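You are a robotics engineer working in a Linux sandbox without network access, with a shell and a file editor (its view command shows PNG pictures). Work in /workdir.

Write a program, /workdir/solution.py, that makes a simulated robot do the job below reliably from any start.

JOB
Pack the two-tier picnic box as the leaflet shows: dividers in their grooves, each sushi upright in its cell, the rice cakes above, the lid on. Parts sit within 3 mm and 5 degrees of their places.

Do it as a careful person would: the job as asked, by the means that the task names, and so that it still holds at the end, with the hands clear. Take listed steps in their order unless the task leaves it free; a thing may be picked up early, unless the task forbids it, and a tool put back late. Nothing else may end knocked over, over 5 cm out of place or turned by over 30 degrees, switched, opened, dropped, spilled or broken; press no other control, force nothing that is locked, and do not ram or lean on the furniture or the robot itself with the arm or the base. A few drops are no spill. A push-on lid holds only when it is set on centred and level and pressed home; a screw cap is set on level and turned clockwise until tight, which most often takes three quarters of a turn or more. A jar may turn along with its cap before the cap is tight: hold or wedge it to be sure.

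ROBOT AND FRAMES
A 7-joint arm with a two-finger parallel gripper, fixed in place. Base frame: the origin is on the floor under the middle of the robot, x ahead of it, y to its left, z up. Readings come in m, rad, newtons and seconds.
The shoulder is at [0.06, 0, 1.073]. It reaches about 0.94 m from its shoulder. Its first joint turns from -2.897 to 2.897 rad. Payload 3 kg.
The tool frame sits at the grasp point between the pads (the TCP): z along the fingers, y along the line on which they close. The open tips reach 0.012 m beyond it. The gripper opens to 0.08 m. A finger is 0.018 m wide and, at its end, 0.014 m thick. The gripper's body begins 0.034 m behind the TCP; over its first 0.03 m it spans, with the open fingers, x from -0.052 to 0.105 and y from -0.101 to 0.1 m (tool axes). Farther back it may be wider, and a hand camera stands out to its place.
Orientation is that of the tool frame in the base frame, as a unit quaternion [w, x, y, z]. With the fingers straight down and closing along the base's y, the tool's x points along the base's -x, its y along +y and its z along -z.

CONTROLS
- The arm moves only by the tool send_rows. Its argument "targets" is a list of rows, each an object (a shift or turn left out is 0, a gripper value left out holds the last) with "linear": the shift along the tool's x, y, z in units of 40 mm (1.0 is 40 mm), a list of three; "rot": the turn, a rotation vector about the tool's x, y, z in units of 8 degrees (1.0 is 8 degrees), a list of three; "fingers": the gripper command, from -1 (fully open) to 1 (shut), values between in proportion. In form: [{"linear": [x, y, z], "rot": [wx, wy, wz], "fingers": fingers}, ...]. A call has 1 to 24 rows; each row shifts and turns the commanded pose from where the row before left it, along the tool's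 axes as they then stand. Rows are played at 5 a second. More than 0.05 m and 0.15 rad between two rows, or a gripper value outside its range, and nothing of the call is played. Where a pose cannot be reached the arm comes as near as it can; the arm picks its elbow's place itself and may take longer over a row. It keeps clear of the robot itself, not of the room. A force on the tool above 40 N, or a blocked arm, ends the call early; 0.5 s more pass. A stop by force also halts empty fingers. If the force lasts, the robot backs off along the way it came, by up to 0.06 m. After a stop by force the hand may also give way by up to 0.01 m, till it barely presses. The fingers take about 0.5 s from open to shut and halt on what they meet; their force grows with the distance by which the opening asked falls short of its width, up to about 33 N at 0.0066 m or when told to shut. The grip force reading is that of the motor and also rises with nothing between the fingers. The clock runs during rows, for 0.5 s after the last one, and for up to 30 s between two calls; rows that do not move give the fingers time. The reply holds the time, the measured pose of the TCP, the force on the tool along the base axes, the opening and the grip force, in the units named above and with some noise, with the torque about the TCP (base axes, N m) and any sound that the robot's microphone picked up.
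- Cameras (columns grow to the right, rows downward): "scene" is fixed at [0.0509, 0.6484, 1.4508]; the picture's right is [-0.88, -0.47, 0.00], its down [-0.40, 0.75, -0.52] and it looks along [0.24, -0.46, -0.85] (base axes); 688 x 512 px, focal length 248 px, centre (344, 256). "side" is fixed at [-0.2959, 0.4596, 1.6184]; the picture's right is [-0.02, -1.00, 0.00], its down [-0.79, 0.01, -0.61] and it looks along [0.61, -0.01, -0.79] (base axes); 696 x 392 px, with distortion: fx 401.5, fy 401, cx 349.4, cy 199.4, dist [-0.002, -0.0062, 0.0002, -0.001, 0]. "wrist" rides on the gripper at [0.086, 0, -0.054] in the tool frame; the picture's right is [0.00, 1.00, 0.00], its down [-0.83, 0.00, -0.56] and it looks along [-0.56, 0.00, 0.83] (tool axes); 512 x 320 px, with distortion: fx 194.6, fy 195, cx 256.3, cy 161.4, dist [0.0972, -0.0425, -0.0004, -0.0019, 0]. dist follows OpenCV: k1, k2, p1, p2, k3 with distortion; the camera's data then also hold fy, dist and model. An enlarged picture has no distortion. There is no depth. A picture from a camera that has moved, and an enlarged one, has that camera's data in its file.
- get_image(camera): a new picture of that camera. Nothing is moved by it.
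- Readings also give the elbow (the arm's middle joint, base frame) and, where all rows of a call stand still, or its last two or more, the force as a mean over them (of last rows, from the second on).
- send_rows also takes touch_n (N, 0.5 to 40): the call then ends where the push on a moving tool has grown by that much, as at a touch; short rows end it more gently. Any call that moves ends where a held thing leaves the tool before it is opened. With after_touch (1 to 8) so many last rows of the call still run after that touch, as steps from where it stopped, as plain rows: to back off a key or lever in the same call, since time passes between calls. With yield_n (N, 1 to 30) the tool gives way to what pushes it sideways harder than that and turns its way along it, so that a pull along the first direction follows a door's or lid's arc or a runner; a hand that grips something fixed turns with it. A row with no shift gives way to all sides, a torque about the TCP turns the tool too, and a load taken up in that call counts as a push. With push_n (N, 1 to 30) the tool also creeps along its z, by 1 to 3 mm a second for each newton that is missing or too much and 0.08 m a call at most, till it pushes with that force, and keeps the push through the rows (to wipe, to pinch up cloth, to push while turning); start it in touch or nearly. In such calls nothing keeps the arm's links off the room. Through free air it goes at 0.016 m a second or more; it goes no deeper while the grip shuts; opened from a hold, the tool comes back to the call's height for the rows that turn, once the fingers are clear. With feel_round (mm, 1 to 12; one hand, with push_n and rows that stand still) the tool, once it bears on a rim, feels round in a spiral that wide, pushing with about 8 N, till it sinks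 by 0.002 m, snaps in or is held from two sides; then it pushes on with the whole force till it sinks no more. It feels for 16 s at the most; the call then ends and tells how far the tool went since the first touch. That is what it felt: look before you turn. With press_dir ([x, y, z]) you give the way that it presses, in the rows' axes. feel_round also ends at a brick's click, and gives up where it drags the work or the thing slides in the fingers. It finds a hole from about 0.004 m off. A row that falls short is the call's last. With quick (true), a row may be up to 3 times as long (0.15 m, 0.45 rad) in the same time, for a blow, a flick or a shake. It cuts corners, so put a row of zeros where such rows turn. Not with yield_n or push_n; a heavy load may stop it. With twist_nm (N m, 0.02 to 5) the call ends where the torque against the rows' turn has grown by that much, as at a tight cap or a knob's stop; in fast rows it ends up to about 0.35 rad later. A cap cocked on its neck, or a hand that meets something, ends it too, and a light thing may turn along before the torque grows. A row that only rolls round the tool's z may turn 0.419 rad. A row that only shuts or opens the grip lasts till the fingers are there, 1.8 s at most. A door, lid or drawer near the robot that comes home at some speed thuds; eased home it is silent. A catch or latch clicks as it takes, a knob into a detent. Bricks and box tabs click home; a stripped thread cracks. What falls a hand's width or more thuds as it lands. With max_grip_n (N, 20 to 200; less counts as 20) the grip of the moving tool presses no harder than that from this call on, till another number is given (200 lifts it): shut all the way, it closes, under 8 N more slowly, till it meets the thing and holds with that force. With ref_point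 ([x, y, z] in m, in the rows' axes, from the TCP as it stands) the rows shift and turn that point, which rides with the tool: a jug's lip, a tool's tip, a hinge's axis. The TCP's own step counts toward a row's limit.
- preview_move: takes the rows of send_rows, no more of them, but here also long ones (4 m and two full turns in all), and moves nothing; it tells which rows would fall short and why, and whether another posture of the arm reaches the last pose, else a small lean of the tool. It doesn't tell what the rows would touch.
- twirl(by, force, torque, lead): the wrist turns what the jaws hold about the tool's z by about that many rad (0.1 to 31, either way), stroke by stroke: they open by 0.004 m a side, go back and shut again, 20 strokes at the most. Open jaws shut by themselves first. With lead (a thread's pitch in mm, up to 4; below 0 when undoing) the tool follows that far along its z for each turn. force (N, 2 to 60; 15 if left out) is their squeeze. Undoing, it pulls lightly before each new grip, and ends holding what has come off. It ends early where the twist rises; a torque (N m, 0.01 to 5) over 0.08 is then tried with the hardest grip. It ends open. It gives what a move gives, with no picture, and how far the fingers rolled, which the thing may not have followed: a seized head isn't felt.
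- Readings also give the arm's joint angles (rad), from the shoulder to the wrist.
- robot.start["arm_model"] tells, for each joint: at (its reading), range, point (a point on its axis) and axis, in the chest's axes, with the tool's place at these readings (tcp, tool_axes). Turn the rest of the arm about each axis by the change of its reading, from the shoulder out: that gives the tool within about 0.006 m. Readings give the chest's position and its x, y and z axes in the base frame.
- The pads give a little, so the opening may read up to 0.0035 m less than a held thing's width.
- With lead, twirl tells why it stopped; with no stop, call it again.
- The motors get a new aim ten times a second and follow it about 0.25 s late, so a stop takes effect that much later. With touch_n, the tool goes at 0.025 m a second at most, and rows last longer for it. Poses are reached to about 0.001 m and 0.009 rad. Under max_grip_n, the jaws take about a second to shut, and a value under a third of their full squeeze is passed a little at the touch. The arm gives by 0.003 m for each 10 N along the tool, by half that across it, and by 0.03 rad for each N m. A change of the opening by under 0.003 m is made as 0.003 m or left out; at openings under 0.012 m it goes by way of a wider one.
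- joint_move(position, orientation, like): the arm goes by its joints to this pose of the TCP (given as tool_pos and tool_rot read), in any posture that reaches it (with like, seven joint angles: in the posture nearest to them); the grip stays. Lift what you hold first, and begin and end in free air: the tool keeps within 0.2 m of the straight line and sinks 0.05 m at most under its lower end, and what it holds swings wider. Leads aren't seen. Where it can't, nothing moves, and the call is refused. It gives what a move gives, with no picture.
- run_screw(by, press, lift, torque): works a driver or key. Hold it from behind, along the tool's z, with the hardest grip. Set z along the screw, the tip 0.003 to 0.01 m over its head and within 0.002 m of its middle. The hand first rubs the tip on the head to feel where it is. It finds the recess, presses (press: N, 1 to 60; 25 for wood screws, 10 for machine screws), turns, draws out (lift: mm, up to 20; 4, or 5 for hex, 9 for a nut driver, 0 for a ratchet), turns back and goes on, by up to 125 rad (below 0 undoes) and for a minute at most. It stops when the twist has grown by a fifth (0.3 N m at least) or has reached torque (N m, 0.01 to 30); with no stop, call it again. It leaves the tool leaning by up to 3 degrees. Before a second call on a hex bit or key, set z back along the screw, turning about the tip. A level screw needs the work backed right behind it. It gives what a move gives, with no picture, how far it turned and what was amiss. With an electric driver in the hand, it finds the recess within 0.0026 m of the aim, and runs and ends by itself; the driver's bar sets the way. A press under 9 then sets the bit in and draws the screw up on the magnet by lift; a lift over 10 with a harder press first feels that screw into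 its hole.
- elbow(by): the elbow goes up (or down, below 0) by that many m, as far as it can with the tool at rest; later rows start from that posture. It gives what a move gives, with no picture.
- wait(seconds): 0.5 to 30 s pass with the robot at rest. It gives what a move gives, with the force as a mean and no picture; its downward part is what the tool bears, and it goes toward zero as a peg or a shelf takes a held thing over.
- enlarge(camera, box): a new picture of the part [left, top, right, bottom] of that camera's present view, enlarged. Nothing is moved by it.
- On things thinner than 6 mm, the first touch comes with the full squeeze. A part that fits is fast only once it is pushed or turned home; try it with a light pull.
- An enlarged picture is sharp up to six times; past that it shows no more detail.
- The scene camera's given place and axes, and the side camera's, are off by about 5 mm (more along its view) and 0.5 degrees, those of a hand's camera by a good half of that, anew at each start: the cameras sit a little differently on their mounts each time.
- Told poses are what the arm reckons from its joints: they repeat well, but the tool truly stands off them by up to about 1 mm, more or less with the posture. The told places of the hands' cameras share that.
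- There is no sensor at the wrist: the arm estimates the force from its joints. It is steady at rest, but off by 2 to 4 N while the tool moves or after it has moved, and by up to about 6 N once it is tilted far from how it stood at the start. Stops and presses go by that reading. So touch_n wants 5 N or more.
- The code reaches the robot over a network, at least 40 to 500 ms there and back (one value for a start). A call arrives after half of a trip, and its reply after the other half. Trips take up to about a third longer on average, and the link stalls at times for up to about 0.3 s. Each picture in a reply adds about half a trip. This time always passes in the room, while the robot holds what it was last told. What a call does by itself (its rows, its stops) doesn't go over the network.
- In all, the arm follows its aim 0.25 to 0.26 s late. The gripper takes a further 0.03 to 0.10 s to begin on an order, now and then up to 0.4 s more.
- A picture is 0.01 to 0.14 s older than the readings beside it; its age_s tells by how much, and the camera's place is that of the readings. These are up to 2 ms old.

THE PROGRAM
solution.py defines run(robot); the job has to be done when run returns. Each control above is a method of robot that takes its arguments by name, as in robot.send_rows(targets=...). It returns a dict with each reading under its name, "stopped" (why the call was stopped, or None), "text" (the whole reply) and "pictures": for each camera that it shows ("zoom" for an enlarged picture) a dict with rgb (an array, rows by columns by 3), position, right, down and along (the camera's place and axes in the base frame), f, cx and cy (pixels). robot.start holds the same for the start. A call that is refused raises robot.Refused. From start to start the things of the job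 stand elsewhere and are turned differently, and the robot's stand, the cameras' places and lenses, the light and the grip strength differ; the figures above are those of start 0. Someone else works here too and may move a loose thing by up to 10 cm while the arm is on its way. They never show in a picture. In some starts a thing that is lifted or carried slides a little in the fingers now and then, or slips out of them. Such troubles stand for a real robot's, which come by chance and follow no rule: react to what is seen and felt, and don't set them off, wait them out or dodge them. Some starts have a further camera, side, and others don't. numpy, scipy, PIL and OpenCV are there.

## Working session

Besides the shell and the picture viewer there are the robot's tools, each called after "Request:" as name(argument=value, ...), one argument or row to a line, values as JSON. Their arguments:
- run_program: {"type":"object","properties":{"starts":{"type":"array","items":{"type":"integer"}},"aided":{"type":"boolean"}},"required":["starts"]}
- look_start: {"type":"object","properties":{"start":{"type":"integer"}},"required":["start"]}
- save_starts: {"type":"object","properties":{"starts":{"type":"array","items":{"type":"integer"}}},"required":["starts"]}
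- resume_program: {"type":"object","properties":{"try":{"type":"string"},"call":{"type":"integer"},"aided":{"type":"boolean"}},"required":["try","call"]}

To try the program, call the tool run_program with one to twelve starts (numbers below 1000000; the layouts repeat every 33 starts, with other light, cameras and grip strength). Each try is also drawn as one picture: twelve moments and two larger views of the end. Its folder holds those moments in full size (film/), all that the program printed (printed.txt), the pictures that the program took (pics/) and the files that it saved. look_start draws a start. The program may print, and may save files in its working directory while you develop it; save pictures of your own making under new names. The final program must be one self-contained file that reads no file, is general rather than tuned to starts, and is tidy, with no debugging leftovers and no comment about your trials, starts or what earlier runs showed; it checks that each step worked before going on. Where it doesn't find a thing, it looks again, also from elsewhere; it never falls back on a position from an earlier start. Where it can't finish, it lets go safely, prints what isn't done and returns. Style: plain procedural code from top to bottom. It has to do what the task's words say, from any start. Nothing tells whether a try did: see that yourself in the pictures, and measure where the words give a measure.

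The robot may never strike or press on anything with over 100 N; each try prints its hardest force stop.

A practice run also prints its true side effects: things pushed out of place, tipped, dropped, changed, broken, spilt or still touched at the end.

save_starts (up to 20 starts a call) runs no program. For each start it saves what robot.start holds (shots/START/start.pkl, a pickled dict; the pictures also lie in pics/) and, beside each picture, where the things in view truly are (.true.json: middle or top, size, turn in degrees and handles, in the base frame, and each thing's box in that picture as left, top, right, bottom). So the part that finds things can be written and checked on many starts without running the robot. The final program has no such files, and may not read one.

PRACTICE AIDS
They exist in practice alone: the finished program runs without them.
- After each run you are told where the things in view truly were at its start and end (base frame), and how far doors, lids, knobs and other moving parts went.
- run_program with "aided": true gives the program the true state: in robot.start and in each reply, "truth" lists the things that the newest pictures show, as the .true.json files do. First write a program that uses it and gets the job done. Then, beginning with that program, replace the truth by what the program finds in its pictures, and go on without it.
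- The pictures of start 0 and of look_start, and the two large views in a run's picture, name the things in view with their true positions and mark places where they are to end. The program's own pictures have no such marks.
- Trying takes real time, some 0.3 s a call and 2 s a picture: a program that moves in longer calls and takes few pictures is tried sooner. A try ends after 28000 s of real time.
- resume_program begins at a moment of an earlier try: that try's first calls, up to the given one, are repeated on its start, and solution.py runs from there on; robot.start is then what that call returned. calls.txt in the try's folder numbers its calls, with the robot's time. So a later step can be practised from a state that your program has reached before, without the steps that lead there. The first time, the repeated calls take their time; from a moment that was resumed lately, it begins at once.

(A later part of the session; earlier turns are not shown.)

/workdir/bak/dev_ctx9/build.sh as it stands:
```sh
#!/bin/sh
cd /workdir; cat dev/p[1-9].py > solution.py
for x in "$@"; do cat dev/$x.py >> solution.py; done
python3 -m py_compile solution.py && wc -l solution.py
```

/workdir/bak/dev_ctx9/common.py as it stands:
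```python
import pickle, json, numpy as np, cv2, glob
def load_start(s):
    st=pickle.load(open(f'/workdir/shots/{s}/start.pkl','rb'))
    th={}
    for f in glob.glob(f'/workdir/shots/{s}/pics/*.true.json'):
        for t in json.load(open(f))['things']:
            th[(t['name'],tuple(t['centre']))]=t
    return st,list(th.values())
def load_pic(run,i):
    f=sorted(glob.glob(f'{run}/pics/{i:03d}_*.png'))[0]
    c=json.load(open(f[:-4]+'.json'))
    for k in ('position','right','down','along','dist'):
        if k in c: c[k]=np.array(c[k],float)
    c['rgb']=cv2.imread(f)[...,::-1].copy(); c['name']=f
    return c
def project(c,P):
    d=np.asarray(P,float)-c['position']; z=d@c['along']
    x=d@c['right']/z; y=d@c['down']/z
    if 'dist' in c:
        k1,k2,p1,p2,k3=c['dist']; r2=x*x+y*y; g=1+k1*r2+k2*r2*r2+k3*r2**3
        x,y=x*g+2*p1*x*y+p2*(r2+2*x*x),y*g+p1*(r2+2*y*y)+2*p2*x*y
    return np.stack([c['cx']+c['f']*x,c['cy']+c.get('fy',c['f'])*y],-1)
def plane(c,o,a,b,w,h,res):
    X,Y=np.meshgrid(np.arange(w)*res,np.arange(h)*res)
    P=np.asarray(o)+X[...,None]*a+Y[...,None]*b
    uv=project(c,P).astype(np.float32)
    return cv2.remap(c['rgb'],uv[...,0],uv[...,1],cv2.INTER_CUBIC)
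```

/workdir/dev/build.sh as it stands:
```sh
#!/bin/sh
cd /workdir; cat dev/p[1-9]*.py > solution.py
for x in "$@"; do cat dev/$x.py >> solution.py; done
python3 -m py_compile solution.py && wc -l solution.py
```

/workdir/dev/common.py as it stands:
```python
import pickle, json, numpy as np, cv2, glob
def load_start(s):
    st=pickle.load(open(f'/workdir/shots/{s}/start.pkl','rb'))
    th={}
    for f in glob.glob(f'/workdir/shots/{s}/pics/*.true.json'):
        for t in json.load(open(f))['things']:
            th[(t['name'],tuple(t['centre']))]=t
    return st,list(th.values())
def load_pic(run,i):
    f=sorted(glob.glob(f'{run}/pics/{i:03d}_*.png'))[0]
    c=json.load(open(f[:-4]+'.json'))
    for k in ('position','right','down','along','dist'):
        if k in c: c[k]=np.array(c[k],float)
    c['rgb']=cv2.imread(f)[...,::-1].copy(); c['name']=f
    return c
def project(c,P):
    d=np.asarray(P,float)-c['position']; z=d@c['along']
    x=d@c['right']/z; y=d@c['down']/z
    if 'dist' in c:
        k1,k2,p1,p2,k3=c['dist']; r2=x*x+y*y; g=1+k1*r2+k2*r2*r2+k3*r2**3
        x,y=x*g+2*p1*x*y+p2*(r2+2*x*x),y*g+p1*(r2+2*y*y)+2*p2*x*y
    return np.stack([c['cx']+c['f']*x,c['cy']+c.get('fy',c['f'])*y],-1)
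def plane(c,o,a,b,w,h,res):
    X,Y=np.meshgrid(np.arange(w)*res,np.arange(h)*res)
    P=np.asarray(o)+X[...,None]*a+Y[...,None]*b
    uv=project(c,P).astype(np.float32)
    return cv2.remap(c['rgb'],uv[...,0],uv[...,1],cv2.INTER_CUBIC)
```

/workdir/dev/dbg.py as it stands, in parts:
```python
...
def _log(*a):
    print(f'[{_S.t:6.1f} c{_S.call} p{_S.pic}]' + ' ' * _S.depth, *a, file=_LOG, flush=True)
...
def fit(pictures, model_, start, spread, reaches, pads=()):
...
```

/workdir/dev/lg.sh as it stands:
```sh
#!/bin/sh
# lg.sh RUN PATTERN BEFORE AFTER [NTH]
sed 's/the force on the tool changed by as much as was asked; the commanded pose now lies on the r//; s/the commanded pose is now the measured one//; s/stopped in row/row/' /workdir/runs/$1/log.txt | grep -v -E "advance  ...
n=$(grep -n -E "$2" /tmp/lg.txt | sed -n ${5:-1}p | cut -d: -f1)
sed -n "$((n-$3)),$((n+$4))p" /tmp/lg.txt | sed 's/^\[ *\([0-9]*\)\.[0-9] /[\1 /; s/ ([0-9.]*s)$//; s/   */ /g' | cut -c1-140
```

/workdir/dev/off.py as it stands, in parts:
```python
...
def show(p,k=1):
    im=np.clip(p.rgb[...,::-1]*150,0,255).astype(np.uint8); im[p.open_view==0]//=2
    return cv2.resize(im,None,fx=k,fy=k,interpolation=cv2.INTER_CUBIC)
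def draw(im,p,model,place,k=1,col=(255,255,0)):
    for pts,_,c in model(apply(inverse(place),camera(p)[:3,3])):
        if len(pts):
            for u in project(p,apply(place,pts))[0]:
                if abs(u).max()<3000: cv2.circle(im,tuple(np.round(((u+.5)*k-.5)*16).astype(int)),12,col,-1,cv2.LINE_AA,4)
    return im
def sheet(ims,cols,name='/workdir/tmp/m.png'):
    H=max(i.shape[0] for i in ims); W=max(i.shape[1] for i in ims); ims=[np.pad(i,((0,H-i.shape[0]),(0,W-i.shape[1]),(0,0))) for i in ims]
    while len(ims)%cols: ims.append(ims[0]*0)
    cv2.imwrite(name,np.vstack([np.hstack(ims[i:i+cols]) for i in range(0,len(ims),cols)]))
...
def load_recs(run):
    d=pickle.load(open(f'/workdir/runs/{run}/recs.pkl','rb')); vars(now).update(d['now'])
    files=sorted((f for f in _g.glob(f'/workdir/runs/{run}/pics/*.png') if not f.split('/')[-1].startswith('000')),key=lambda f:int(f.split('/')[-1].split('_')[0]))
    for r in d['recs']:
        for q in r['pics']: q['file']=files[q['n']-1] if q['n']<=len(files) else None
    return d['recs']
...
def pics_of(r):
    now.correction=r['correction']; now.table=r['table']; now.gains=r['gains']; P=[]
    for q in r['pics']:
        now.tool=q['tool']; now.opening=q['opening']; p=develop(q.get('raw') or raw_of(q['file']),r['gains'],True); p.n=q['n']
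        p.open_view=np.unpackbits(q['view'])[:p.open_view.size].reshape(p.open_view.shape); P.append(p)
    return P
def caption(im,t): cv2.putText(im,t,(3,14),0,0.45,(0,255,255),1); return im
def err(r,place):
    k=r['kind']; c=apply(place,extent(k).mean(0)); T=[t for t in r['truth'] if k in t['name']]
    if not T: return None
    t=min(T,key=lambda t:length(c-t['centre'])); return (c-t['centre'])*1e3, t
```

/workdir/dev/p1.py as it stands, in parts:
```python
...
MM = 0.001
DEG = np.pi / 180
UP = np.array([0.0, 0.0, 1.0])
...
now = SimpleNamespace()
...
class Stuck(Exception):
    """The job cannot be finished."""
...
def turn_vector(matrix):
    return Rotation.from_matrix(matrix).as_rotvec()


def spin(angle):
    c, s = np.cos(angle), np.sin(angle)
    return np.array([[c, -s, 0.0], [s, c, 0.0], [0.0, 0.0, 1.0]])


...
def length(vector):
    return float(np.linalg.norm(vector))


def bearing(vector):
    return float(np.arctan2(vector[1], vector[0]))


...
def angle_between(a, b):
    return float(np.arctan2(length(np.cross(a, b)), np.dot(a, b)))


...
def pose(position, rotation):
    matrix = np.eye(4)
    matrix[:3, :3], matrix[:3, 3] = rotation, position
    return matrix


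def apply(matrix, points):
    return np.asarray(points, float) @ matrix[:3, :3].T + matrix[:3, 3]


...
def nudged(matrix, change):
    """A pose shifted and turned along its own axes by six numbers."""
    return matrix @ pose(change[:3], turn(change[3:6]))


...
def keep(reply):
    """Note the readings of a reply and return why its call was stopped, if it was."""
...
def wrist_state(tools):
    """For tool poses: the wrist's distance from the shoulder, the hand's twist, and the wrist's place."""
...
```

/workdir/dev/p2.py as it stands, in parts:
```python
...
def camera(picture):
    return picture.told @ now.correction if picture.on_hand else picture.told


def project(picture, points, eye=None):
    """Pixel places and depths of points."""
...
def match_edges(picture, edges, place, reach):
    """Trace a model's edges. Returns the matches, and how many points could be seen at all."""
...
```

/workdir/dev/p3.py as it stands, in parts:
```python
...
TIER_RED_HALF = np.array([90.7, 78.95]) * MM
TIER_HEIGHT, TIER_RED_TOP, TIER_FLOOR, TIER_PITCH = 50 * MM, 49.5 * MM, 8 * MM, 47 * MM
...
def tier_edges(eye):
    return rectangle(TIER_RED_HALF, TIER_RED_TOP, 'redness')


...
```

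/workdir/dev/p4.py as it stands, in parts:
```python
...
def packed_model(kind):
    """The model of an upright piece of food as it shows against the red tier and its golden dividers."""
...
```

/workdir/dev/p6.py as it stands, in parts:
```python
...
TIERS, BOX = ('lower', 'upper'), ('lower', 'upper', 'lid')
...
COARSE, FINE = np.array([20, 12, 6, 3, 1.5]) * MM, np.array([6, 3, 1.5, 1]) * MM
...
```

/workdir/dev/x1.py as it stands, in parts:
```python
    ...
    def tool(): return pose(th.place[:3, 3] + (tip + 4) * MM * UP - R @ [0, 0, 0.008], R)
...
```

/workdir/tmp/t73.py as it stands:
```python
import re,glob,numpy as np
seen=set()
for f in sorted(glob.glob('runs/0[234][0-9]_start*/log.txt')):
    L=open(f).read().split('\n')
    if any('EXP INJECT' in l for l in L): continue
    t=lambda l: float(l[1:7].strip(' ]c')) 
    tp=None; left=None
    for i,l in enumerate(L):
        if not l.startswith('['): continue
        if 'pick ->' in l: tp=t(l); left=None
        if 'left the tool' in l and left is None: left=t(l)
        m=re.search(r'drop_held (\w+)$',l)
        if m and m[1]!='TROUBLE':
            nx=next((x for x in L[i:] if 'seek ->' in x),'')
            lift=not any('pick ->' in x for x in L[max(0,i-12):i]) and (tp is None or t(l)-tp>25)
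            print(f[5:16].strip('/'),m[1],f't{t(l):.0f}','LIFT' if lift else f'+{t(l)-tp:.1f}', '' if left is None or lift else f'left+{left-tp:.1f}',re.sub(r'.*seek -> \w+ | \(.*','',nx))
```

```bash
cd /workdir; grep -E "settle|fit|survey ->" runs/045_start101/log.txt | cut -c1-150 | sed 's/   */ /g'
```

```text
[ 8.6 c6 p3] settle [0.6 0.2 0.1] [0. 0.1 0. ] [0.3 1.2 0.1] [-0.2 -0.2 0. ]
[ 13.5 c11 p5] settle [0.2 0.1 0.4] [ 0. -0.2 0. ] [ 0.3 0.2 -0.9] [ 0.2 -0.1 -0.2]
[ 17.3 c15 p7] settle [-0.2 -0.5 0.1] [ 0. -0.3 0.1] [-0.7 1.3 -0.5] [ 0.2 -0. -0.2]
[ 21.3 c19 p9] settle [-0.3 -0.7 0. ] [-0. 0. -0.] [-1.3 0.3 0. ] [-0. 0.1 0. ]
[ 25.2 c23 p11] settle [-0.4 -1.3 0.2] [ 0.2 -0.1 0.1] [-1.5 -0.5 -0.3] [ 0.2 -0. -0.2]
[ 27.0 c26 p13] settle [-0. -0. -0.1] [0. 0. 0.] [-0. 0. 0.] [ 0. -0. -0.]
[ 33.0 c30 p15] settle [-0.4 -0.7 0.1] [ 0. -0. 0.2] [-1.5 -0.7 0.6] [-0. -0. -0.]
[ 39.8 c34 p17] settle [ 1.4 -1.5 0.3] [-0. -0. 0.1] [ 0.9 -1.4 0.7] [-0. -0.1 -0.5]
[ 49.0 c39 p19] settle [0.5 0. 0.2] [ 0. -0.1 -0.2] [0.2 0.6 1. ] [-0.1 0.1 0.4]
[ 55.8 c43 p21] settle [ 0.1 -1.9 0. ] [0.1 0.1 0.3] [-1.3 -1.6 -0.3] [ 0.1 -0.2 -0.5]
[ 55.8 c43 p21] fit calibrate upper share 0.79 d[ 0.5 -4. 0.3] r[-0. 0. -0.3] 
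[ 61.5 c47 p23] settle [-0.4 -0.4 0.3] [-0. 0.1 0. ] [-1.1 -0.6 0.7] [ 0. -0.1 0.2]
[ 66.5 c51 p25] settle [1.4 0.2 0.1] [-0. -0.1 -0. ] [0.9 1.2 0.7] [0.1 0. 0.4]
[ 66.5 c51 p25] fit survey upper share 0.96 d[1.8 0.5 4.1] r[-0. 0. -0.3] ERR[-0.2 -0.5 -0.1] tilt0 dyaw-0.5
[ 72.6 c55 p27] settle [-0.7 -0.4 -0.1] [ 0.1 -0.1 -0.1] [-0.8 -0.4 -0.3] [-0.1 0.2 -0.5]
[ 74.0 c58 p29] settle [-0. 0. -0.] [0. 0. 0.1] [-0. 0. 0.] [ 0. -0. -0.]
[ 74.0 c58 p29] survey -> table 739.9 leaflet 3510 corr [ 2.6 1.6 -3.3] [ 0.1 -0.6 0.5]
```

```bash
cd /workdir; cat > tmp/t85.py <<'E'
import sys; sys.path.insert(0,'/workdir/dev')
from off import *
run=sys.argv[1]
R=load_recs(run); k=0
for r in R:
    if r['tag'] in('calibrate','survey','examine','refit','unmoved') and r['kind'] in TIERS:
        e=err(r,r['place'])
        if e is None or r['tag']=='calibrate': 
            continue
        t=e[1]
        T=pose(np.array(t['centre'])-0.025*UP,spin(t['yaw']*DEG))
        for p in pics_of(r):
            pl,sh=fit([p],tier_edges,T,[.02,.02,.02,0,0,.05],FINE)
            d=(pl-T)[:3,3]*1e3; Rt=p.tool[:3,:3]
            print(f"{r['tag'][:5]} {r['kind'][0]} {p.n:3d} {sh:.2f} base",np.round(d,1),'tool',np.round(d@Rt,1),f"dyaw {turn_vector(pl[:3,:3]@T[:3,:3].T)[2]/DEG:.1f} head {bearing(-Rt[:,0])/DEG:.0f} twist {wrist_state(p.tool)[1]/DEG:.0f} z {p.tool[2,3]:.2f} lean {angle_between(Rt[:,2],-UP)/DEG:.0f}")
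            k+=1
    if k>28: break
E
python3 tmp/t85.py 044_start101
```

```text
surve u  12 1.00 base [-0.7 -0.9  0.1] tool [ 1.1 -0.4 -0.1] dyaw -0.4 head 30 twist 10 z 0.92 lean 0
surve u  13 1.00 base [-0.2 -0.8  0.5] tool [-0.6 -0.6 -0.5] dyaw -0.5 head -60 twist -83 z 0.92 lean 0
exami l  16 1.00 base [ 0.8 -2.8 -0.3] tool [ 1.5 -2.5  0.3] dyaw -0.5 head 45 twist 6 z 0.92 lean 0
exami l  17 1.00 base [-0.4 -1.8 -1.1] tool [-1.3  1.4  1.1] dyaw -0.3 head -150 twist 172 z 0.92 lean 0
exami l  21 1.00 base [-0.1 -1.8 -1.7] tool [0.8 1.6 1.7] dyaw -0.6 head 150 twist 113 z 0.92 lean 0
exami l  22 0.84 base [ 0.4 -1.6 -0. ] tool [-1.1 -1.2 -0. ] dyaw -0.7 head -30 twist -73 z 0.92 lean 0
refit l  58 0.91 base [ 0.  -0.4  1.5] tool [-0.2 -0.3 -1.5] dyaw -0.6 head -36 twist -77 z 0.84 lean 0
refit l  61 0.98 base [-1.7 -1.5  0.2] tool [ 2.1 -0.7 -0.2] dyaw -0.4 head 23 twist -17 z 0.95 lean 0
refit l  62 1.00 base [-0.7 -2.4 -1.7] tool [-1.6  2.   1.7] dyaw -0.6 head -157 twist 162 z 0.95 lean 0
refit l  74 0.97 base [ 0.3 -1.1  0.5] tool [-0.9 -0.7 -0.5] dyaw -0.9 head -36 twist -76 z 0.84 lean 0
refit l  77 0.99 base [-0.8 -2.4 -0. ] tool [ 1.7 -1.9  0. ] dyaw -0.6 head 23 twist -16 z 0.95 lean 0
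refit l  78 1.00 base [-0.2 -3.  -1.8] tool [-1.4  2.6  1.8] dyaw -0.7 head -157 twist 163 z 0.95 lean 0
refit l 104 0.96 base [-0.7 -2.2  0.1] tool [ 2.2 -0.8 -0.1] dyaw -0.8 head 54 twist 11 z 0.84 lean 0
refit l 107 1.00 base [-0.4 -3.2 -1.7] tool [2.8 1.6 1.7] dyaw -0.7 head 113 twist 69 z 0.95 lean 0
refit l 108 0.88 base [-0.5 -1.4 -0.5] tool [-0.4 -1.5  0.5] dyaw -0.7 head -37 twist -77 z 0.95 lean 0
refit l 112 0.90 base [-0.3 -1.6 -1.4] tool [ 1.5 -0.7  1.4] dyaw -0.5 head 54 twist 16 z 0.84 lean 0
refit l 115 1.00 base [-0.6 -2.4 -1.8] tool [2.  1.5 1.8] dyaw -0.6 head 114 twist 74 z 0.95 lean 0
refit l 116 1.00 base [ 0.  -1.3 -0.8] tool [-0.8 -1.   0.8] dyaw -0.5 head -37 twist -73 z 0.95 lean 0
unmov l 122 1.00 base [ 2.3 -3.3 -1.5] tool [1.5 3.8 1.3] dyaw -0.7 head -165 twist 152 z 0.83 lean 6
refit l 124 1.00 base [ 2.1 -3.9  0. ] tool [ 1.   4.3 -0. ] dyaw -0.7 head -165 twist 150 z 0.87 lean 0
refit l 126 1.00 base [ 1.7 -4.3 -0.8] tool [-0.7  4.6  0.8] dyaw -0.7 head -150 twist 166 z 0.87 lean 0
unmov l 133 1.00 base [1.3 0.7 1.2] tool [-1.7  0.3 -0.8] dyaw -0.3 head 15 twist -23 z 0.83 lean 12
refit l 134 1.00 base [ 1.3 -0.9  1.5] tool [-1.3 -1.2 -1.3] dyaw -0.4 head 15 twist -23 z 0.87 lean 12
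unmov l 137 1.00 base [0.6 0.1 1.5] tool [-0.9 -0.  -1.3] dyaw -0.2 head 15 twist -24 z 0.83 lean 13
unmov l 140 1.00 base [ 0.5 -0.1  1.4] tool [-0.8 -0.3 -1.3] dyaw -0.2 head 15 twist -24 z 0.83 lean 12
unmov l 143 1.00 base [-0.   0.   1.9] tool [-0.4  0.  -1.8] dyaw -0.2 head 15 twist -24 z 0.83 lean 12
unmov l 146 1.00 base [-0.2 -0.1  1.8] tool [-0.2 -0.  -1.8] dyaw -0.2 head 15 twist -24 z 0.83 lean 13
unmov l 149 1.00 base [ 0.  -0.2  1.4] tool [-0.3 -0.2 -1.4] dyaw -0.2 head 15 twist -24 z 0.83 lean 13
unmov l 158 0.92 base [ 0.5 -2.   0. ] tool [-0.   2.1 -0. ] dyaw -0.4 head -166 twist 155 z 0.83 lean 12
```

```bash
cd /workdir; cat > tmp/t86.py <<'E'
import sys; sys.path.insert(0,'/workdir/dev')
from off import *
from scipy.optimize import least_squares
import glob
run=sys.argv[1]
R=load_recs(run)
r=[r for r in R if r['tag']=='calibrate'][0]
P=pics_of(r); C0=now.correction.copy()
M=[]
for p in P:
    pl,sh=fit([p],tier_edges,r['place'],[.02,.02,.02,.05,.05,.05],FINE)
    M+=match_edges(p,tier_edges(None),pl,1*MM)[0]
def res(x,per=False):
    pl=nudged(r['place'],x[:6]); out=[]
    for p,pts,found,inw in M:
        q=pts*[1+x[12],1+x[13],1]
        s,d=project(p,apply(pl,q),p.told@nudged(C0,x[6:12]))
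        s=p.centre+(s-p.centre)*(1+x[14])
        out.append(np.sum((s-found)*inw,1)*d/p.focal[0]*1e3)
    return out if per else np.concatenate(out)
for name,free in (('base',[0,1,2,5,6,7,8,9,10,11]),('tilt',range(12)),('size',range(14)),('focal',[*range(12),14])):
    free=list(free)
    def f(y):
        x=np.zeros(15); x[free]=y; return np.r_[res(x),y*20]
    s=least_squares(f,np.zeros(len(free)),loss='soft_l1',f_scale=0.4,x_scale=1e-3)
    x=np.zeros(15); x[free]=s.x
    print(name,np.round(np.std(res(x)),2),np.round(x[:3]*1e3,1),np.round(x[3:6]/DEG,2),np.round(x[6:9]*1e3,1),np.round(x[9:12]/DEG,2),np.round(x[12:],4))
    if name=='tilt':
        for (p,pts,_,_),e in zip(M,res(x,True)):
            side=np.where(np.abs(pts[:,0])>TIER_RED_HALF[0]-1e-4,np.sign(pts[:,0])+1,np.sign(pts[:,1])+2)
            print(p.n,round(bearing(-p.tool[:3,0])/DEG),[f"{e[side==k][:10].mean():.1f}/{e[side==k][-10:].mean():.1f}" for k in range(4)])
E
python3 tmp/t86.py 045_start101; python3 tmp/t86.py 044_start104
```

```text
base 0.48 [-0.9  0.1 38.1] [ 0.    0.   -2.71] [  5.3  21.6 -31.3] [ 0.03 -1.35  2.32] [0. 0. 0.]
tilt 0.37 [-1.   0.1 34.1] [-0.01  0.58 -2.85] [  6.   19.6 -27.8] [ 0.09 -1.51  2.39] [0. 0. 0.]
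15 45 ['0.7/0.6', '-0.6/0.2', '-0.3/0.4', '-0.4/0.2']
17 -150 ['0.2/-0.2', '0.3/-0.3', '0.2/-0.3', '0.0/-1.1']
19 -30 ['0.5/0.0', '-0.0/0.7', '0.2/0.7', '0.1/0.2']
21 135 ['0.1/-0.2', '-0.6/-0.6', '0.1/0.1', '-0.2/-0.3']
size 0.34 [-1.1  0.3 38.8] [-0.05  0.62 -2.89] [  6.6  22.2 -28.7] [ 0.09 -1.67  2.37] [-0.011  -0.0156  0.    ]
focal 0.37 [-1.   0.1 33.7] [-0.02  0.59 -2.87] [  6.   19.4 -26.5] [ 0.12 -1.53  2.4 ] [ 0.      0.     -0.0044]
base 0.17 [-0.  0. -6.] [0.  0.  0.1] [ 1.3 -2.7  4.9] [ 0.15 -0.26 -0.19] [0. 0. 0.]
tilt 0.17 [ 0.   0.  -5.7] [ 0.05 -0.03  0.02] [ 1.5 -2.5  4.7] [ 0.14 -0.31 -0.12] [0. 0. 0.]
8 30 ['0.0/0.2', '-0.0/-0.1', '0.1/0.1', '-0.2/0.1']
9 -165 ['0.2/0.1', '-0.0/-0.1', '0.2/-0.0', '0.1/-0.3']
10 -30 ['-0.2/0.1', '0.1/-0.2', '-0.1/-0.1', '-0.1/0.4']
11 135 ['0.1/0.3', '0.1/-0.1', '0.2/0.2', '0.1/-0.1']
size 0.14 [-0.1  0.  -5. ] [ 0.07 -0.01 -0.08] [ 0.9 -2.   9.5] [ 0.16 -0.21  0.02] [-0.0222 -0.0249  0.    ]
focal 0.16 [ 0.   0.  -6.9] [ 0.05 -0.04 -0.  ] [ 1.5 -3.1  6.9] [ 0.18 -0.33 -0.1 ] [ 0.      0.     -0.0057]
```

```bash
cd /workdir; dev/lg.sh 044_start101 "green piece does not sit" 12 62 | grep -v "fit refit"
```

```text
sed: invalid option -- '1'
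Usage: sed [OPTION]... {script-only-if-no-other-script} [input-file]...

  -n, --quiet, --silent
                 suppress automatic printing of pattern space
      --debug
                 annotate program execution
  -e script, --expression=script
                 add the script to the commands to be executed
  -f script-file, --file=script-file
                 add the contents of script-file to the commands to be executed
  --follow-symlinks
                 follow symlinks when processing in place
  -i[SUFFIX], --in-place[=SUFFIX]
                 edit files in place (makes backup if SUFFIX supplied)
  -l N, --line-length=N
                 specify the desired line-wrap length for the 'l' command
  --posix
                 disable all GNU extensions.
  -E, -r, --regexp-extended
                 use extended regular expressions in the script
                 (for portability use POSIX -E).
  -s, --separate
                 consider files as separate rather than as a single,
                 continuous long stream.
      --sandbox
                 operate in sandbox mode (disable e/r/w commands).
  -u, --unbuffered
                 load minimal amounts of data from the input files and flush
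                 the output buffers more often
  -z, --null-data
                 separate lines by NUL characters
      --help     display this help and exit
      --version  output version information and exit

If no -e, --expression, -f, or --file option is given, then the first
non-option argument is taken as the sed script to interpret.  All
remaining arguments are names of input files; if no input files are
specified, then the standard input is read.

GNU sed home page: <https://www.gnu.org/software/sed/>.
General help using GNU software: <https://www.gnu.org/gethelp/>.
```

```bash
cd /workdir; cat > dev/lg.sh <<'E'
#!/bin/sh
# lg.sh RUN PATTERN BEFORE AFTER [NTH]
sed 's/the force on the tool changed by as much as was asked; the commanded pose now lies on the r//; s/the commanded pose is now the measured one//; s/stopped in row/row/; s/advance TROUBLE/!!/' /workdir/runs/$1/log.txt | grep -v -E "TROUBLE|POSTURE|left the tool|unmoved ->|notches ->" > /tmp/lg.txt
n=$(grep -n -E "$2" /tmp/lg.txt | sed -n ${5:-1}p | cut -d: -f1)
[ -z "$n" ] && { echo none; exit; }
a=$((n-$3)); [ $a -lt 1 ] && a=1
sed -n "$a,$((n+$4))p" /tmp/lg.txt | sed 's/^\[ *\([0-9]*\)\.[0-9] c[0-9]* /[\1 /; s/ ([0-9.]*s)$//; s/   */ /g; s/ r\[[^]]*\]//; s/=====*/=/' | cut -c1-130
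E
dev/lg.sh 044_start101 "green piece does not sit" 12 75 | grep -v -E "fit refit|fit unmoved"
```

```text
[1471 p307] fit_food -> green 0.90 [643. 221.1 748.4] y0.0 t0.0 
[1471 p307] plan -> 0.8 lean 6 at [ 0.8 0. 18. ] worldlean 6
[1473 p308] fit pick green share 0.97 d[0. 0. 0.] 
[1473 p308] fit pick green share 0.80 d[ 0.5 0.7 -0.2] 
[1484 p308] close_softly -> 41.2 0.7
[1486 p309] fit check_grip green share 1.00 d[-0.1 0. -0.7] 
[1486 p309] pick -> opening 41.2 squeeze 1.1
[1490 p311] fit check_grip green share 0.94 d[-0.1 0.1 -0.7] 
[1496 p311] let_go green rel upper [44.8 37.7 8. ] y-132.1 t0.1 F[-0.3 0.4 1.7] open 41.2 sq 0.6
[1502 p312] inspect -> [-0.2 0.7 0. ] y-132.1 t0.1 share 0.50
[1502 p312] !! the green piece does not sit right
[1509 p314] fit_food -> green 0.76 [699.2 477.2 793.8] y0.2 t11.6 
[1509 p314] seek -> green t12 tier[46 37 67]
[1515 p315] inspect -> [ 0.8 -0. -0. ] y38.0 t0.0 share 0.42
[1515 p315] landed -> False
[1515 p315] restage 
[1515 p315] easiest_grip -> None
[1515 p315] easiest_grip -> 4.0 hold 44.4 lean 19 at [-1.6 -2.5 22.5] world lean 15 at [696.7 479.1 816.2]
[1538 p315] close_softly -> 42.1 0.4
[1539 p316] fit check_grip green share 0.10 d[ 1.9 0. -1. ] 
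[1539 p316] drop_held green
[1539 p316] !! the green piece is not in the fingers
[1558 p319] locate -> green 0.60 [694.1 475.3 793.1] y112.8 t4.5 
[1566 p321] fit_food -> green 0.75 [694.9 474. 794.5] y0.3 t11.1 
[1566 p321] seek -> green t11 tier[44 31 67]
[1571 p322] inspect -> [-0.6 -5.5 0. ] y38.0 t0.0 share 0.41
[1571 p322] landed -> False
[1571 p322] restage 
[1571 p322] easiest_grip -> 0.1 hold 43.3 lean 12 at [-1.7 0. 17.8] world lean 2 at [694.2 475.6 812.3]
[1582 p322] !! the fingers meet something beside the green piece
[1591 p324] fit_food -> green 0.77 [690.6 469.6 796.9] y-6.6 t28.7 
[1591 p324] seek -> green t29 tier[48 31 68]
[1591 p324] landed -> False
[1591 p324] restage 
[1591 p324] easiest_grip -> None
[1591 p324] easiest_grip -> 3.1 hold 41.4 lean 37 at [-5.6 -2.2 20.5] world lean 10 at [693.6 473.6 817.6]
[1609 p324] close_softly -> 39.6 2.5
[1610 p325] fit check_grip green share 0.32 d[ 0.5 -0. 1.5] 
[1610 p325] pick -> opening 39.6 squeeze 2.0
[1610 p325] put_away 
[1616 p326] fit check_grip green share 0.45 d[ 0.7 -0. 0.9] 
[1621 p326] let_go green rel lower [ 172. -105.1 7.6] y20.9 t33.1 F[0.2 0.7 0.6] open 39.6 sq 1.8
[1625 p326] pack = ('pink', 'upper', -45, 37, 8, 0)
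[1629 p328] fit inspect pink share 0.87 d[-0.2 -0.2 0. ] 
[1629 p328] inspect -> [-0.4 0.1 0. ] y38.2 t0.0 share 0.87
[1629 p328] pack = ('pink', 'upper', -45, -37, 8, 0)
[1632 p330] fit inspect pink share 0.93 d[-0.2 1.9 0. ] 
[1632 p330] inspect -> [-0. 0.4 0. ] y38.4 t0.0 share 0.93
[1632 p330] pack = ('green', 'upper', 45, 37, 8, 0)
[1642 p333] fit_food -> green 0.85 [718.2 293.5 738.7] y0.0 t0.0 
[1642 p333] plan -> 1.0 lean 6 at [-0.8 0. 18. ] worldlean 6
[1646 p334] fit pick green share 0.48 d[0. 0. 0.] 
[1646 p334] fit pick green share 0.74 d[1.2 2.1 0.6] 
[1653 p334] close_softly -> 41.0 1.6
[1655 p335] fit check_grip green share 0.90 d[-0. -0. -0.3] 
[1655 p335] pick -> opening 41.0 squeeze 1.2
[1662 p338] fit check_grip green share 0.69 d[-0.6 -0.1 -2.1] 
[1667 p338] let_go green rel upper [44.9 37. 8.6] y48.1 t0.2 F[0.8 2.1 0.4] open 41.0 sq 1.3
[1676 p340] fit inspect green share 0.86 d[-0.2 -2. 0. ] 
[1676 p340] inspect -> [ 0.9 -1.6 0. ] y38.2 t0.0 share 0.86
[1676 p340] drag [ 0.3 2.2 -0. ] 3.6
[1690 p341] inspect -> [0. 0. 0.] y0.0 t0.0 share 0.49
[1690 p341] !! the green piece does not sit right
[1697 p343] fit_food -> green 0.75 [700.9 478.9 794. ] y0.0 t0.0 
[1697 p343] seek -> green t0 tier[47 36 67]
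[1703 p344] inspect -> [ 1.7 -0.9 -0. ] y38.2 t0.0 share 0.54
[1703 p344] landed -> False
[1703 p344] restage 
[1703 p344] easiest_grip -> None
[1703 p344] easiest_grip -> 3.1 hold 45.8 lean 15 at [-2. -0.4 22.7] world lean 15 at [698.9 478.5 816.7]
[1726 p344] close_softly -> 43.2 0.7
[1727 p345] fit check_grip green share 0.00 d[ 2. -0. -0.8] 
[1727 p345] drop_held green
[1727 p345] !! the green piece is not in the fingers
[1746 p348] locate -> green 0.54 [703. 482.2 795.1] y35.0 t27.0 
[1755 p350] fit_food -> green 0.75 [701.4 477.2 794.5] y-0.0 t0.0 
[1755 p350] seek -> green t0 tier[48 35 68]
```

```bash
cd /workdir; cat > tmp/t87.py <<'E'
import sys; sys.path.insert(0,'/workdir/dev')
from off import *
import glob
R=load_recs('044_start101'); ims=[]
for r in R:
    if r['tag']=='inspect' and r['kind'] in('green','pink'):
        p=pics_of(r)[0]
        im=show(p); draw(im,p,packed_model(r['kind']),r['place']); ims.append(caption(cv2.resize(im,(320,200)),f"{r['t']:.0f} {r['share']:.2f}"))
sheet(ims[:16],4)
import re
for run in sorted(glob.glob('/workdir/runs/04[0-4]_*')):
    s=re.findall(r'fit inspect (pink|green) share ([0-9.]+)',open(run+'/log.txt').read())
    if s: print(run[-12:],' '.join(a[0]+b[1:] for a,b in s))
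E
python3 tmp/t87.py
```

```text
/041_start66 p.69 p.72 p.75 p.77 g.77 g.82 g.73
/041_start70 p.88 p.80 g.93 g.75
/041_start74 p.70 p.78 g.78 g.81
/041_start81 p.71 p.81 g.80 g.74 g.73
/041_start82 p.74 p.73 p.78 p.77 g.82 g.78
/041_start84 p.75 p.75 p.74 g.80 g.84 g.79 g.84
044_start101 p.85 p.86 p.78 p.87 p.93 g.86 g.84 p.81 p.95 g.84 g.79 p.85 p.85 g.80 g.76 g.73
044_start102 p.79 p.66 g.85 g.79
044_start104 p.87 p.81 g.78 g.81 g.80
044_start106 p.89 p.78 g.77 g.81
044_start107 p.68 p.82 g.78 g.76
044_start109 p.74 p.78 g.81 g.79 g.72
044_start113 p.75 p.80 g.80 g.76
044_start114 p.66 p.79 g.85 g.73
044_start116 p.72 p.78 g.76 g.70
```

View /workdir/tmp/m.png

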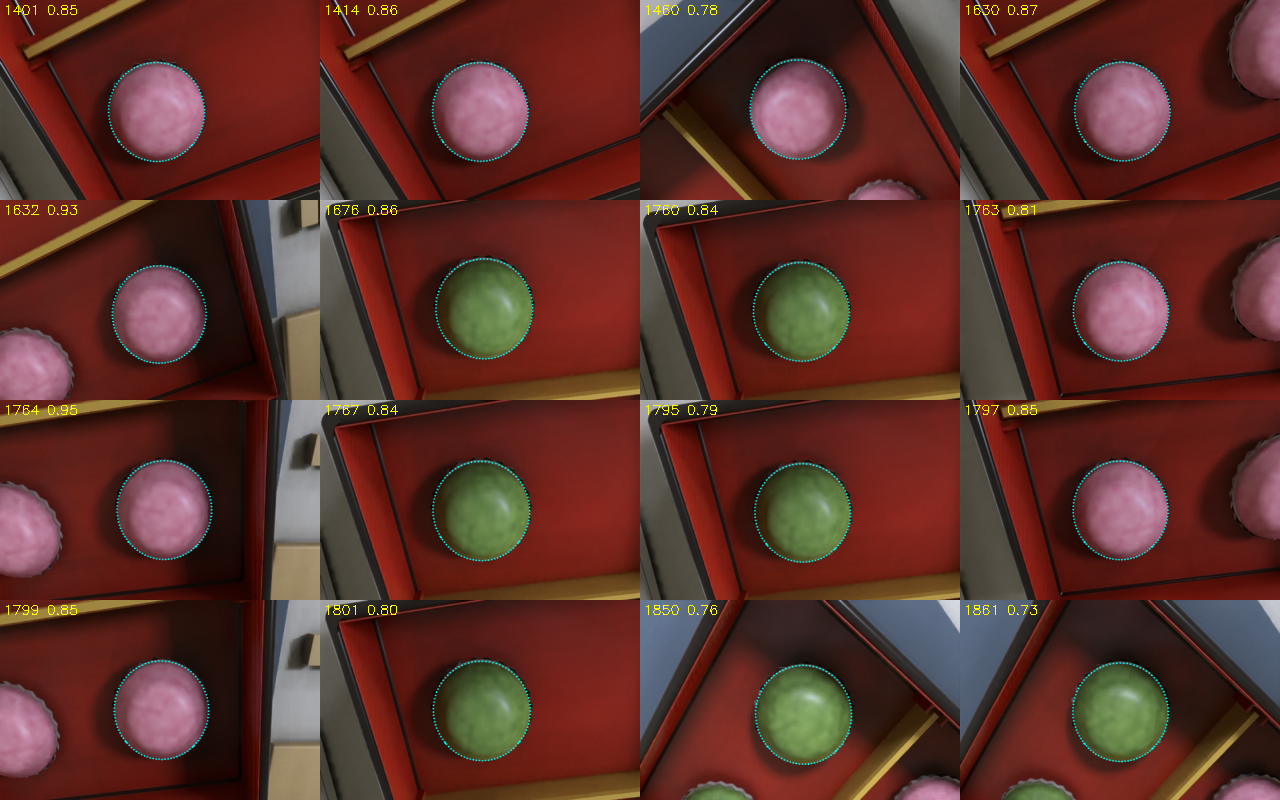

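```bash
cd /workdir; cat > tmp/t88.py <<'E'
import sys; sys.path.insert(0,'/workdir/dev')
from off import *
import glob
for run in sorted(glob.glob('/workdir/runs/044_*')):
    run=run.split('/')[-1]
    R=load_recs(run); A=[]
    for r in R:
        if r['tag']=='refit' and err(r,r['place']) is not None and length(err(r,r['place'])[0])<8:
            P=pics_of(r)
            pl,sh=fit(P,tier_edges,r['start'],[5*MM,5*MM,MM,0,0,3*DEG],FINE)
            eye=np.mean([camera(p)[:3,3] for p in P],0); s=apply(pl,TIER_HEIGHT*UP)-eye
            q=pl.copy(); dz=(r['start']-pl)[2,3]; q[:3,3]+=s*dz/s[2]
            A.append([r['share'],sh,dz*1e3,*err(r,r['place'])[0][:2],*err(r,pl)[0][:2],*err(r,q)[0][:2]])
    A=np.array(A)
    print(run,len(A),'share min',np.round(A[:,:2].min(0),2),'dz',np.round([A[:,2].mean(),np.abs(A[:,2]).max()],1),'std',np.round([np.hypot(*A[:,i:i+2].std(0)) for i in (3,5,7)],2),'max',np.round([np.linalg.norm(A[:,i:i+2]-np.median(A[:,i:i+2],0),axis=1).max() for i in (3,5,7)],1))
E
python3 tmp/t88.py
```

```text
044_start101 58 share min [0.41 0.61] dz [0.2 1.9] std [1.59 1.45 1.51] max [4.  3.1 3.2]
044_start102 25 share min [0.83 0.9 ] dz [-0.   0.5] std [0.46 0.46 0.51] max [0.9 1.  1.1]
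044_start104 30 share min [0.78 0.73] dz [-0.   0.8] std [0.83 0.83 0.85] max [1.4 1.4 1.6]
044_start105 16 share min [0.82 0.83] dz [-0.   0.7] std [0.6  0.61 0.62] max [1.4 1.4 1.7]
044_start106 29 share min [0.95 0.94] dz [-0.1  0.5] std [0.57 0.54 0.57] max [1.3 1.2 1.3]
044_start107 24 share min [0.83 0.89] dz [0.1 0.8] std [0.49 0.54 0.55] max [1.3 1.1 1.4]
044_start109 26 share min [0.81 0.81] dz [-0.   0.7] std [0.5  0.47 0.5 ] max [1.  0.8 0.9]
044_start113 26 share min [0.74 0.88] dz [-0.   0.6] std [0.47 0.46 0.48] max [1.  1.  0.8]
044_start114 26 share min [0.8  0.87] dz [0.1 0.9] std [0.52 0.58 0.59] max [1.  1.1 1.4]
044_start116 26 share min [0.74 0.83] dz [-0.2  0.9] std [0.75 0.67 0.72] max [1.5 1.3 1.5]
044_start118 6 share min [0.94 0.93] dz [-0.   0.3] std [0.49 0.51 0.49] max [0.9 0.9 0.9]
044_start99 3 share min [0.98 0.99] dz [0.  0.2] std [0.34 0.36 0.4 ] max [0.6 0.7 0.7]
```

```bash
cd /workdir; dev/lg.sh 044_start118 "!! " 8 40 | grep -v -E "fit refit|fit unmoved"; dev/lg.sh 044_start114 "!! " 4 8; dev/lg.sh 044_start101 "tuna piece does not go" 14 3
```

```text
[239 p46] inspect -> [-0.2 -0.1 0.5] y-0.0 t0.2 share 0.86
[239 p46] pack = ('short', 'lower', 30, 0, 8, 90)
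[239 p46] plan -> 0.2 lean 0 at [ 8.5 0. 24. ] worldlean 0
[245 p47] fit examine short share 0.87 d[-0.6 0.1 -0. ] ERR[-0.3 -0.1 -0.4] tilt0 dyaw0.0
[245 p47] plan -> 0.1 lean 0 at [ 8.5 0. 24. ] worldlean 0
[249 p48] fit pick short share 1.00 d[ 0. -0. -0.] ERR[-0.3 -0.1 -0.4] tilt0 dyaw0.0
[249 p48] fit pick short share 0.88 d[ 0.3 -0.4 -0. ] ERR[-0.1 0.4 -0.4] tilt0 dyaw0.1
[258 p48] drop_held short
[258 p48] !! the short piece is not in the fingers
[274 p51] locate -> short 0.91 [509. 365.1 754.5] y126.4 t88.6 ERR[0.5 1.1 0.8] tilt90 dyaw0.4
[286 p54] locate -> short 0.96 [508.5 364. 756.6] y-53.4 t96.1 ERR[0.1 0.1 1.4] tilt90 dyaw0.6
[286 p54] fit_freely -> short 0.96 [489.3 350.2 753.5] y-53.7 t89.7 ERR[-0.2 0.2 -0.4] tilt90 dyaw0.3
[286 p54] seek -> short t90 table z12
[286 p54] landed -> False
[286 p54] easiest_grip -> 3.0 hold 0.0 lean 90 at [ 0. -14.5 11.8] world lean 0 at [498.8 357.2 768.1]
[295 p56] fit examine lid share 0.79 d[ 0.9 -1.4 -0. ] ERR[ 0.2 0.1 -0.2] tilt0 dyaw0.4
[309 p57] fit check_grip short share 0.07 d[ 0. -0. -0.] ERR[-0.3 1. -7.7] tilt90 dyaw0.3
[309 p57] tip_over_handle 
[309 p57] !! the handle of the lid is out of reach
[309 p57] put_away 
[309 p57] !! the short piece cannot be set down as it is held
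[309 p57] put_away 
[309 p57] !! the short piece cannot be set down as it is held
[309 p57] put_away 
[309 p57] !! the short piece cannot be set down as it is held
[309 p57] put_away 
[309 p57] !! the short piece cannot be set down as it is held
[309 p57] put_away 
[309 p57] !! the short piece cannot be set down as it is held
[309 p57] put_away 
[309 p57] !! the short piece cannot be set down as it is held
[309 p57] put_away 
[309 p57] !! the short piece cannot be set down as it is held
[309 p57] put_away 
[309 p57] !! the short piece cannot be set down as it is held
[309 p57] put_away 
[309 p57] !! the short piece cannot be set down as it is held
[309 p57] put_away 
[309 p57] !! the short piece cannot be set down as it is held
[309 p57] put_away 
[309 p57] !! the short piece cannot be set down as it is held
[309 p57] put_away 
[309 p57] !! the short piece cannot be set down as it is held
[309 p57] put_away 
[309 p57] !! the short piece cannot be set down as it is held
[309 p57] put_away 
[309 p57] !! the short piece cannot be set down as it is held
[309 p57] put_away 
[309 p57] !! the short piece cannot be set down as it is held
[295 p63] fit inspect tuna share 0.93 d[-0.5 -0. -0. ] ERR[ 0.7 -0. 0.2] tilt0
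[295 p63] fit inspect tuna share 0.98 d[-1.3 -0.5 -0. ] ERR[ 0.1 -0.3 0.2] tilt0
[295 p63] inspect -> [-0.6 -1.2 -0. ] y45.3 t0.0 share 0.98
[295 p63] pack = ('tuna', 'lower', 60, 52, 8, 0)
[298 p64] !! the tuna piece is not where it was
[298 p64] pack = ('tuna', 'lower', 60, 52, 8, 0)
[302 p65] !! the tuna piece is not where it was
[302 p65] pack = ('tuna', 'lower', 60, 52, 8, 0)
[310 p68] fit_food -> tuna 0.92 [620.7 111. 739.8] y0.0 t0.0 ERR[ 0.7 -0. -0.1] tilt0
[310 p68] plan -> 5.5 lean 6 at [-4.8 0. 21.5] worldlean 6
[313 p69] fit pick tuna share 0.94 d[ 0. -0. 0.] ERR[ 0.7 -0. -0.1] tilt0
[313 p69] fit pick tuna share 0.86 d[ 0.1 -0. 0.2] ERR[ 0.7 -0.1 0.1] tilt0
[324 p69] close_softly -> 32.2 0.6
[686 p141] STOP send_rows 10 {'touch_n': 10.176787998017925} row 9: o F [-2.9 0.2 1.7]
[688 p142] fit check_grip tuna share 0.93 d[ 1.2 0. -1.6] ERR[ 0.8 1.3 -0.6] tilt1
[689 p143] fit unmoved lower share 1.00 d[-0.9 2.1 0.1] ERR[ 4.1 1. -0.3] tilt0 dyaw-0.3
[689 p144] fit check_grip tuna share 0.91 d[ 1.2 0. -1.7] ERR[ 0.8 0.9 -0.5] tilt0
[691 p144] STOP send_rows 10 {'touch_n': 10.176787998017925} row 8: o F [ 0.7 -0.2 0.6]
[693 p145] fit check_grip tuna share 1.00 d[ 1.4 0. -1.8] ERR[ 1.1 1.6 -0.4] tilt0
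[694 p146] fit unmoved lower share 1.00 d[-1. 1.9 0.1] ERR[ 3.9 0.8 -0.3] tilt0 dyaw-0.2
[694 p147] fit check_grip tuna share 0.98 d[ 1.2 0. -1.7] ERR[ 0.2 1.3 -0. ] tilt1
[697 p147] STOP send_rows 10 {'touch_n': 10.176787998017925} row 9: o F [0.3 0.1 2.6]
[698 p148] fit check_grip tuna share 0.96 d[ 1.2 0. -1.8] ERR[ 1.2 0.9 -0.2] tilt1
[699 p149] fit unmoved lower share 1.00 d[-1.2 1.5 0. ] ERR[ 3.5 0.6 -0.3] tilt0 dyaw-0.3
[699 p150] fit check_grip tuna share 0.93 d[ 1.1 0. -1.7] ERR[ 0.3 0.8 -0.3] tilt1
[702 p150] STOP send_rows 10 {'touch_n': 10.176787998017925} row 9: o F [-0.7 0. 1.3]
[703 p151] fit check_grip tuna share 0.91 d[ 1.3 0. -1.7] ERR[ 1.1 0.9 -0. ] tilt0
[703 p151] !! the tuna piece does not go into its place
[703 p151] put_away 
[707 p152] fit check_grip tuna share 0.83 d[ 1.4 -0. -1.3] ERR[ 2.3 -0.6 0.5] tilt1
[712 p152] let_go tuna rel upper [-133.8 82.3 0.1] y-52.8 t0.7 F[2.4 1.6 0.5] open 31.3 sq 1.1
```

```bash
cd /workdir; cat tmp/t50.py | head -40; for r in runs/04[1-4]_*; do echo -n "$(( ${r##*start} % 33 )):$(grep -E '^      lid' $r/log.txt | head -1 | sed 's/.* d//') "; done | tr ' ' '\n' | sort -n -u -t: -k1,1 | tr '\n' ' '; python3 tmp/t73.py | tail -40; sed -n 1,22p dev/p3.py
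```

```text
import sys,re,glob,json; sys.path.insert(0,'dev')
from off import *
def world(run):
    R=load_recs(run); now.held=None; now.things=[]; now.packed={}
    L=open(f'runs/{run}/log.txt').read().split('survey ->')[1].split('pack ==')[0]
    for k,p,y in re.findall(r'\n\s+(\w+) \[(.*?)\] y(\S+)',L):
        now.things.append(Thing(k,pose(np.array(p.split(),float)*MM,spin(float(y)*DEG))))
    now.tool=R[-1]['pics'][0]['tool']; return R
if __name__=='__main__':
    R=world('039_start84'); print(now.shoulder)
    tier=things('lower')[0]
    toward, box, options = unit((now.shoulder - centre(tier)) * [1, 1, 0]), extent('lower')[None], []
    fixed = around(obstacles(*stack(tier), *things(*FOOD)), centre(tier), 0.25, 0.25)
    print([round(plan(loose(s[0])[0], step_target(s))[0],1) for s in STEPS[:4]])
    for shift, way, angle in product(np.arange(15, 100, 7.5) * MM, range(-60, 61, 20), range(-25, 26, 5)):
        place = pose(tier.place[:3, 3] + shift * spin(way * DEG) @ toward, spin(angle * DEG) @ tier.place[:3, :3])
        food = [thing for thing in loose(*FOOD) if box_distance(box, apply(inverse(place), [centre(thing)])) < 28 * MM]
        d=box_distance(box, apply(inverse(place), fixed))
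        if d>3*MM:
            old,known=tier.place,now.things; now.things=[t for t in known if t not in food]; relocate(tier,place)
            c=[plan(loose(s[0])[0], step_target(s))[0] for s in STEPS[:4]]; now.things=known; relocate(tier,old)
            if max(c)<99: print(shift*1e3,way,angle,len(food),round(d*1e3,1),np.round(c,1),flush=True)
0:0.788 1:0.611 2:0.772 3:0.711 4:0.656 5:0.644 6:0.784 7:0.763 8:0.779 9:0.604 10:0.664 11:0.788 13:0.654 14:0.831 15:0.721 16:0.775 17:0.736 18:0.730 19:0.816 039_start66 cucumber t606 LIFT  t0 table z11
039_start76 tuna t342 LIFT  t0 table z12
039_start77 upper t1206 LIFT  t0 table z23
039_start77 pink t1391 LIFT  t0 table z23
039_start77 lid t1633 +57.3 left+57.3 t5 table z19
039_start77 lid t1887 LIFT  
039_start85 lid t2135 LIFT  
041_start66 tuna t482 LIFT  t0 table z12
041_start67 salmon t471 LIFT  t0 table z13
041_start67 cucumber t780 LIFT  t22 table z17
041_start67 cucumber t855 LIFT  t25 table z17
041_start67 cucumber t1017 +6.9  t147 table z81
041_start68 cucumber t822 +8.0  t138 table z27
041_start72 lower t96 LIFT  t0 tier[ 0  0 25]
041_start72 salmon t664 +3.5  t96 table z15
041_start72 cucumber t1057 LIFT  t0 table z13
041_start75 short t190 LIFT  t1 table z14
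041_start77 tuna t273 LIFT  t0 table z13
041_start77 tuna t334 LIFT  t0 table z13
041_start77 tuna t447 +7.2  t163 tier[-53  -4  23]
041_start81 tuna t324 LIFT  t0 table z23
041_start81 salmon t532 LIFT  t0 table z13
041_start84 short t318 LIFT  t13 table z14
041_start84 salmon t564 LIFT  t0 table z13
041_start84 lid t1389 LIFT  t0 table z11
044_start10 green t1540 LIFT  t11 tier[44 31 67]
044_start10 green t1728 LIFT  t0 tier[48 35 68]
044_start11 short t258 LIFT  t90 table z12


# ---------------------------------------------------------------- the tiers

TIER_HALF, TIER_INNER_HALF = np.array([95, 83]) * MM, np.array([90, 78]) * MM
TIER_RED_HALF = np.array([90.7, 78.95]) * MM
TIER_HEIGHT, TIER_RED_TOP, TIER_FLOOR, TIER_PITCH = 50 * MM, 49.5 * MM, 8 * MM, 47 * MM
RIB_TOP, LONG_GROOVE, SHORT_GROOVE = 32 * MM, 26 * MM, 30 * MM
LEVEL = np.array([30 * MM, 30 * MM, 30 * MM, 0, 0, 20 * DEG])


def tier_edges(eye):
    return rectangle(TIER_RED_HALF, TIER_RED_TOP, 'redness')


def spot_tiers(picture):
    """Rough poses of open tiers: red level rectangles, their distance told by their size."""
    origin, places = camera(picture)[:3, 3], []
    mask = cv2.morphologyEx((likeness(picture, 'red') > 0.5).astype(np.uint8), cv2.MORPH_OPEN, np.ones((3, 3)))
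    for outline, whole in blobs(picture, mask, 300):
        flat = (onto_level(picture, outline, origin[2] - 1) - origin)[:, :2].astype(np.float32)
        middle, sides, angle = cv2.minAreaRect(flat)
```

```bash
cd /workdir; cat > dev/x20.py <<'E'

_take = take
def take(points=None):
    a = now.tool
    keep(now.robot.wait(seconds=0.5)); b = now.tool
    p = _take(points); c = now.tool
    _log('settle', (b - a)[:3, 3] * 1e3, (c - b)[:3, 3] * 1e3, turn_vector(b[:3,:3] @ a[:3,:3].T) / DEG * 10, turn_vector(c[:3,:3] @ b[:3,:3].T) / DEG * 10, now.joints)
    return p
def pack(step): raise Stuck('test')
E
dev/build.sh dbg x20
```

```text
2503 solution.py
```

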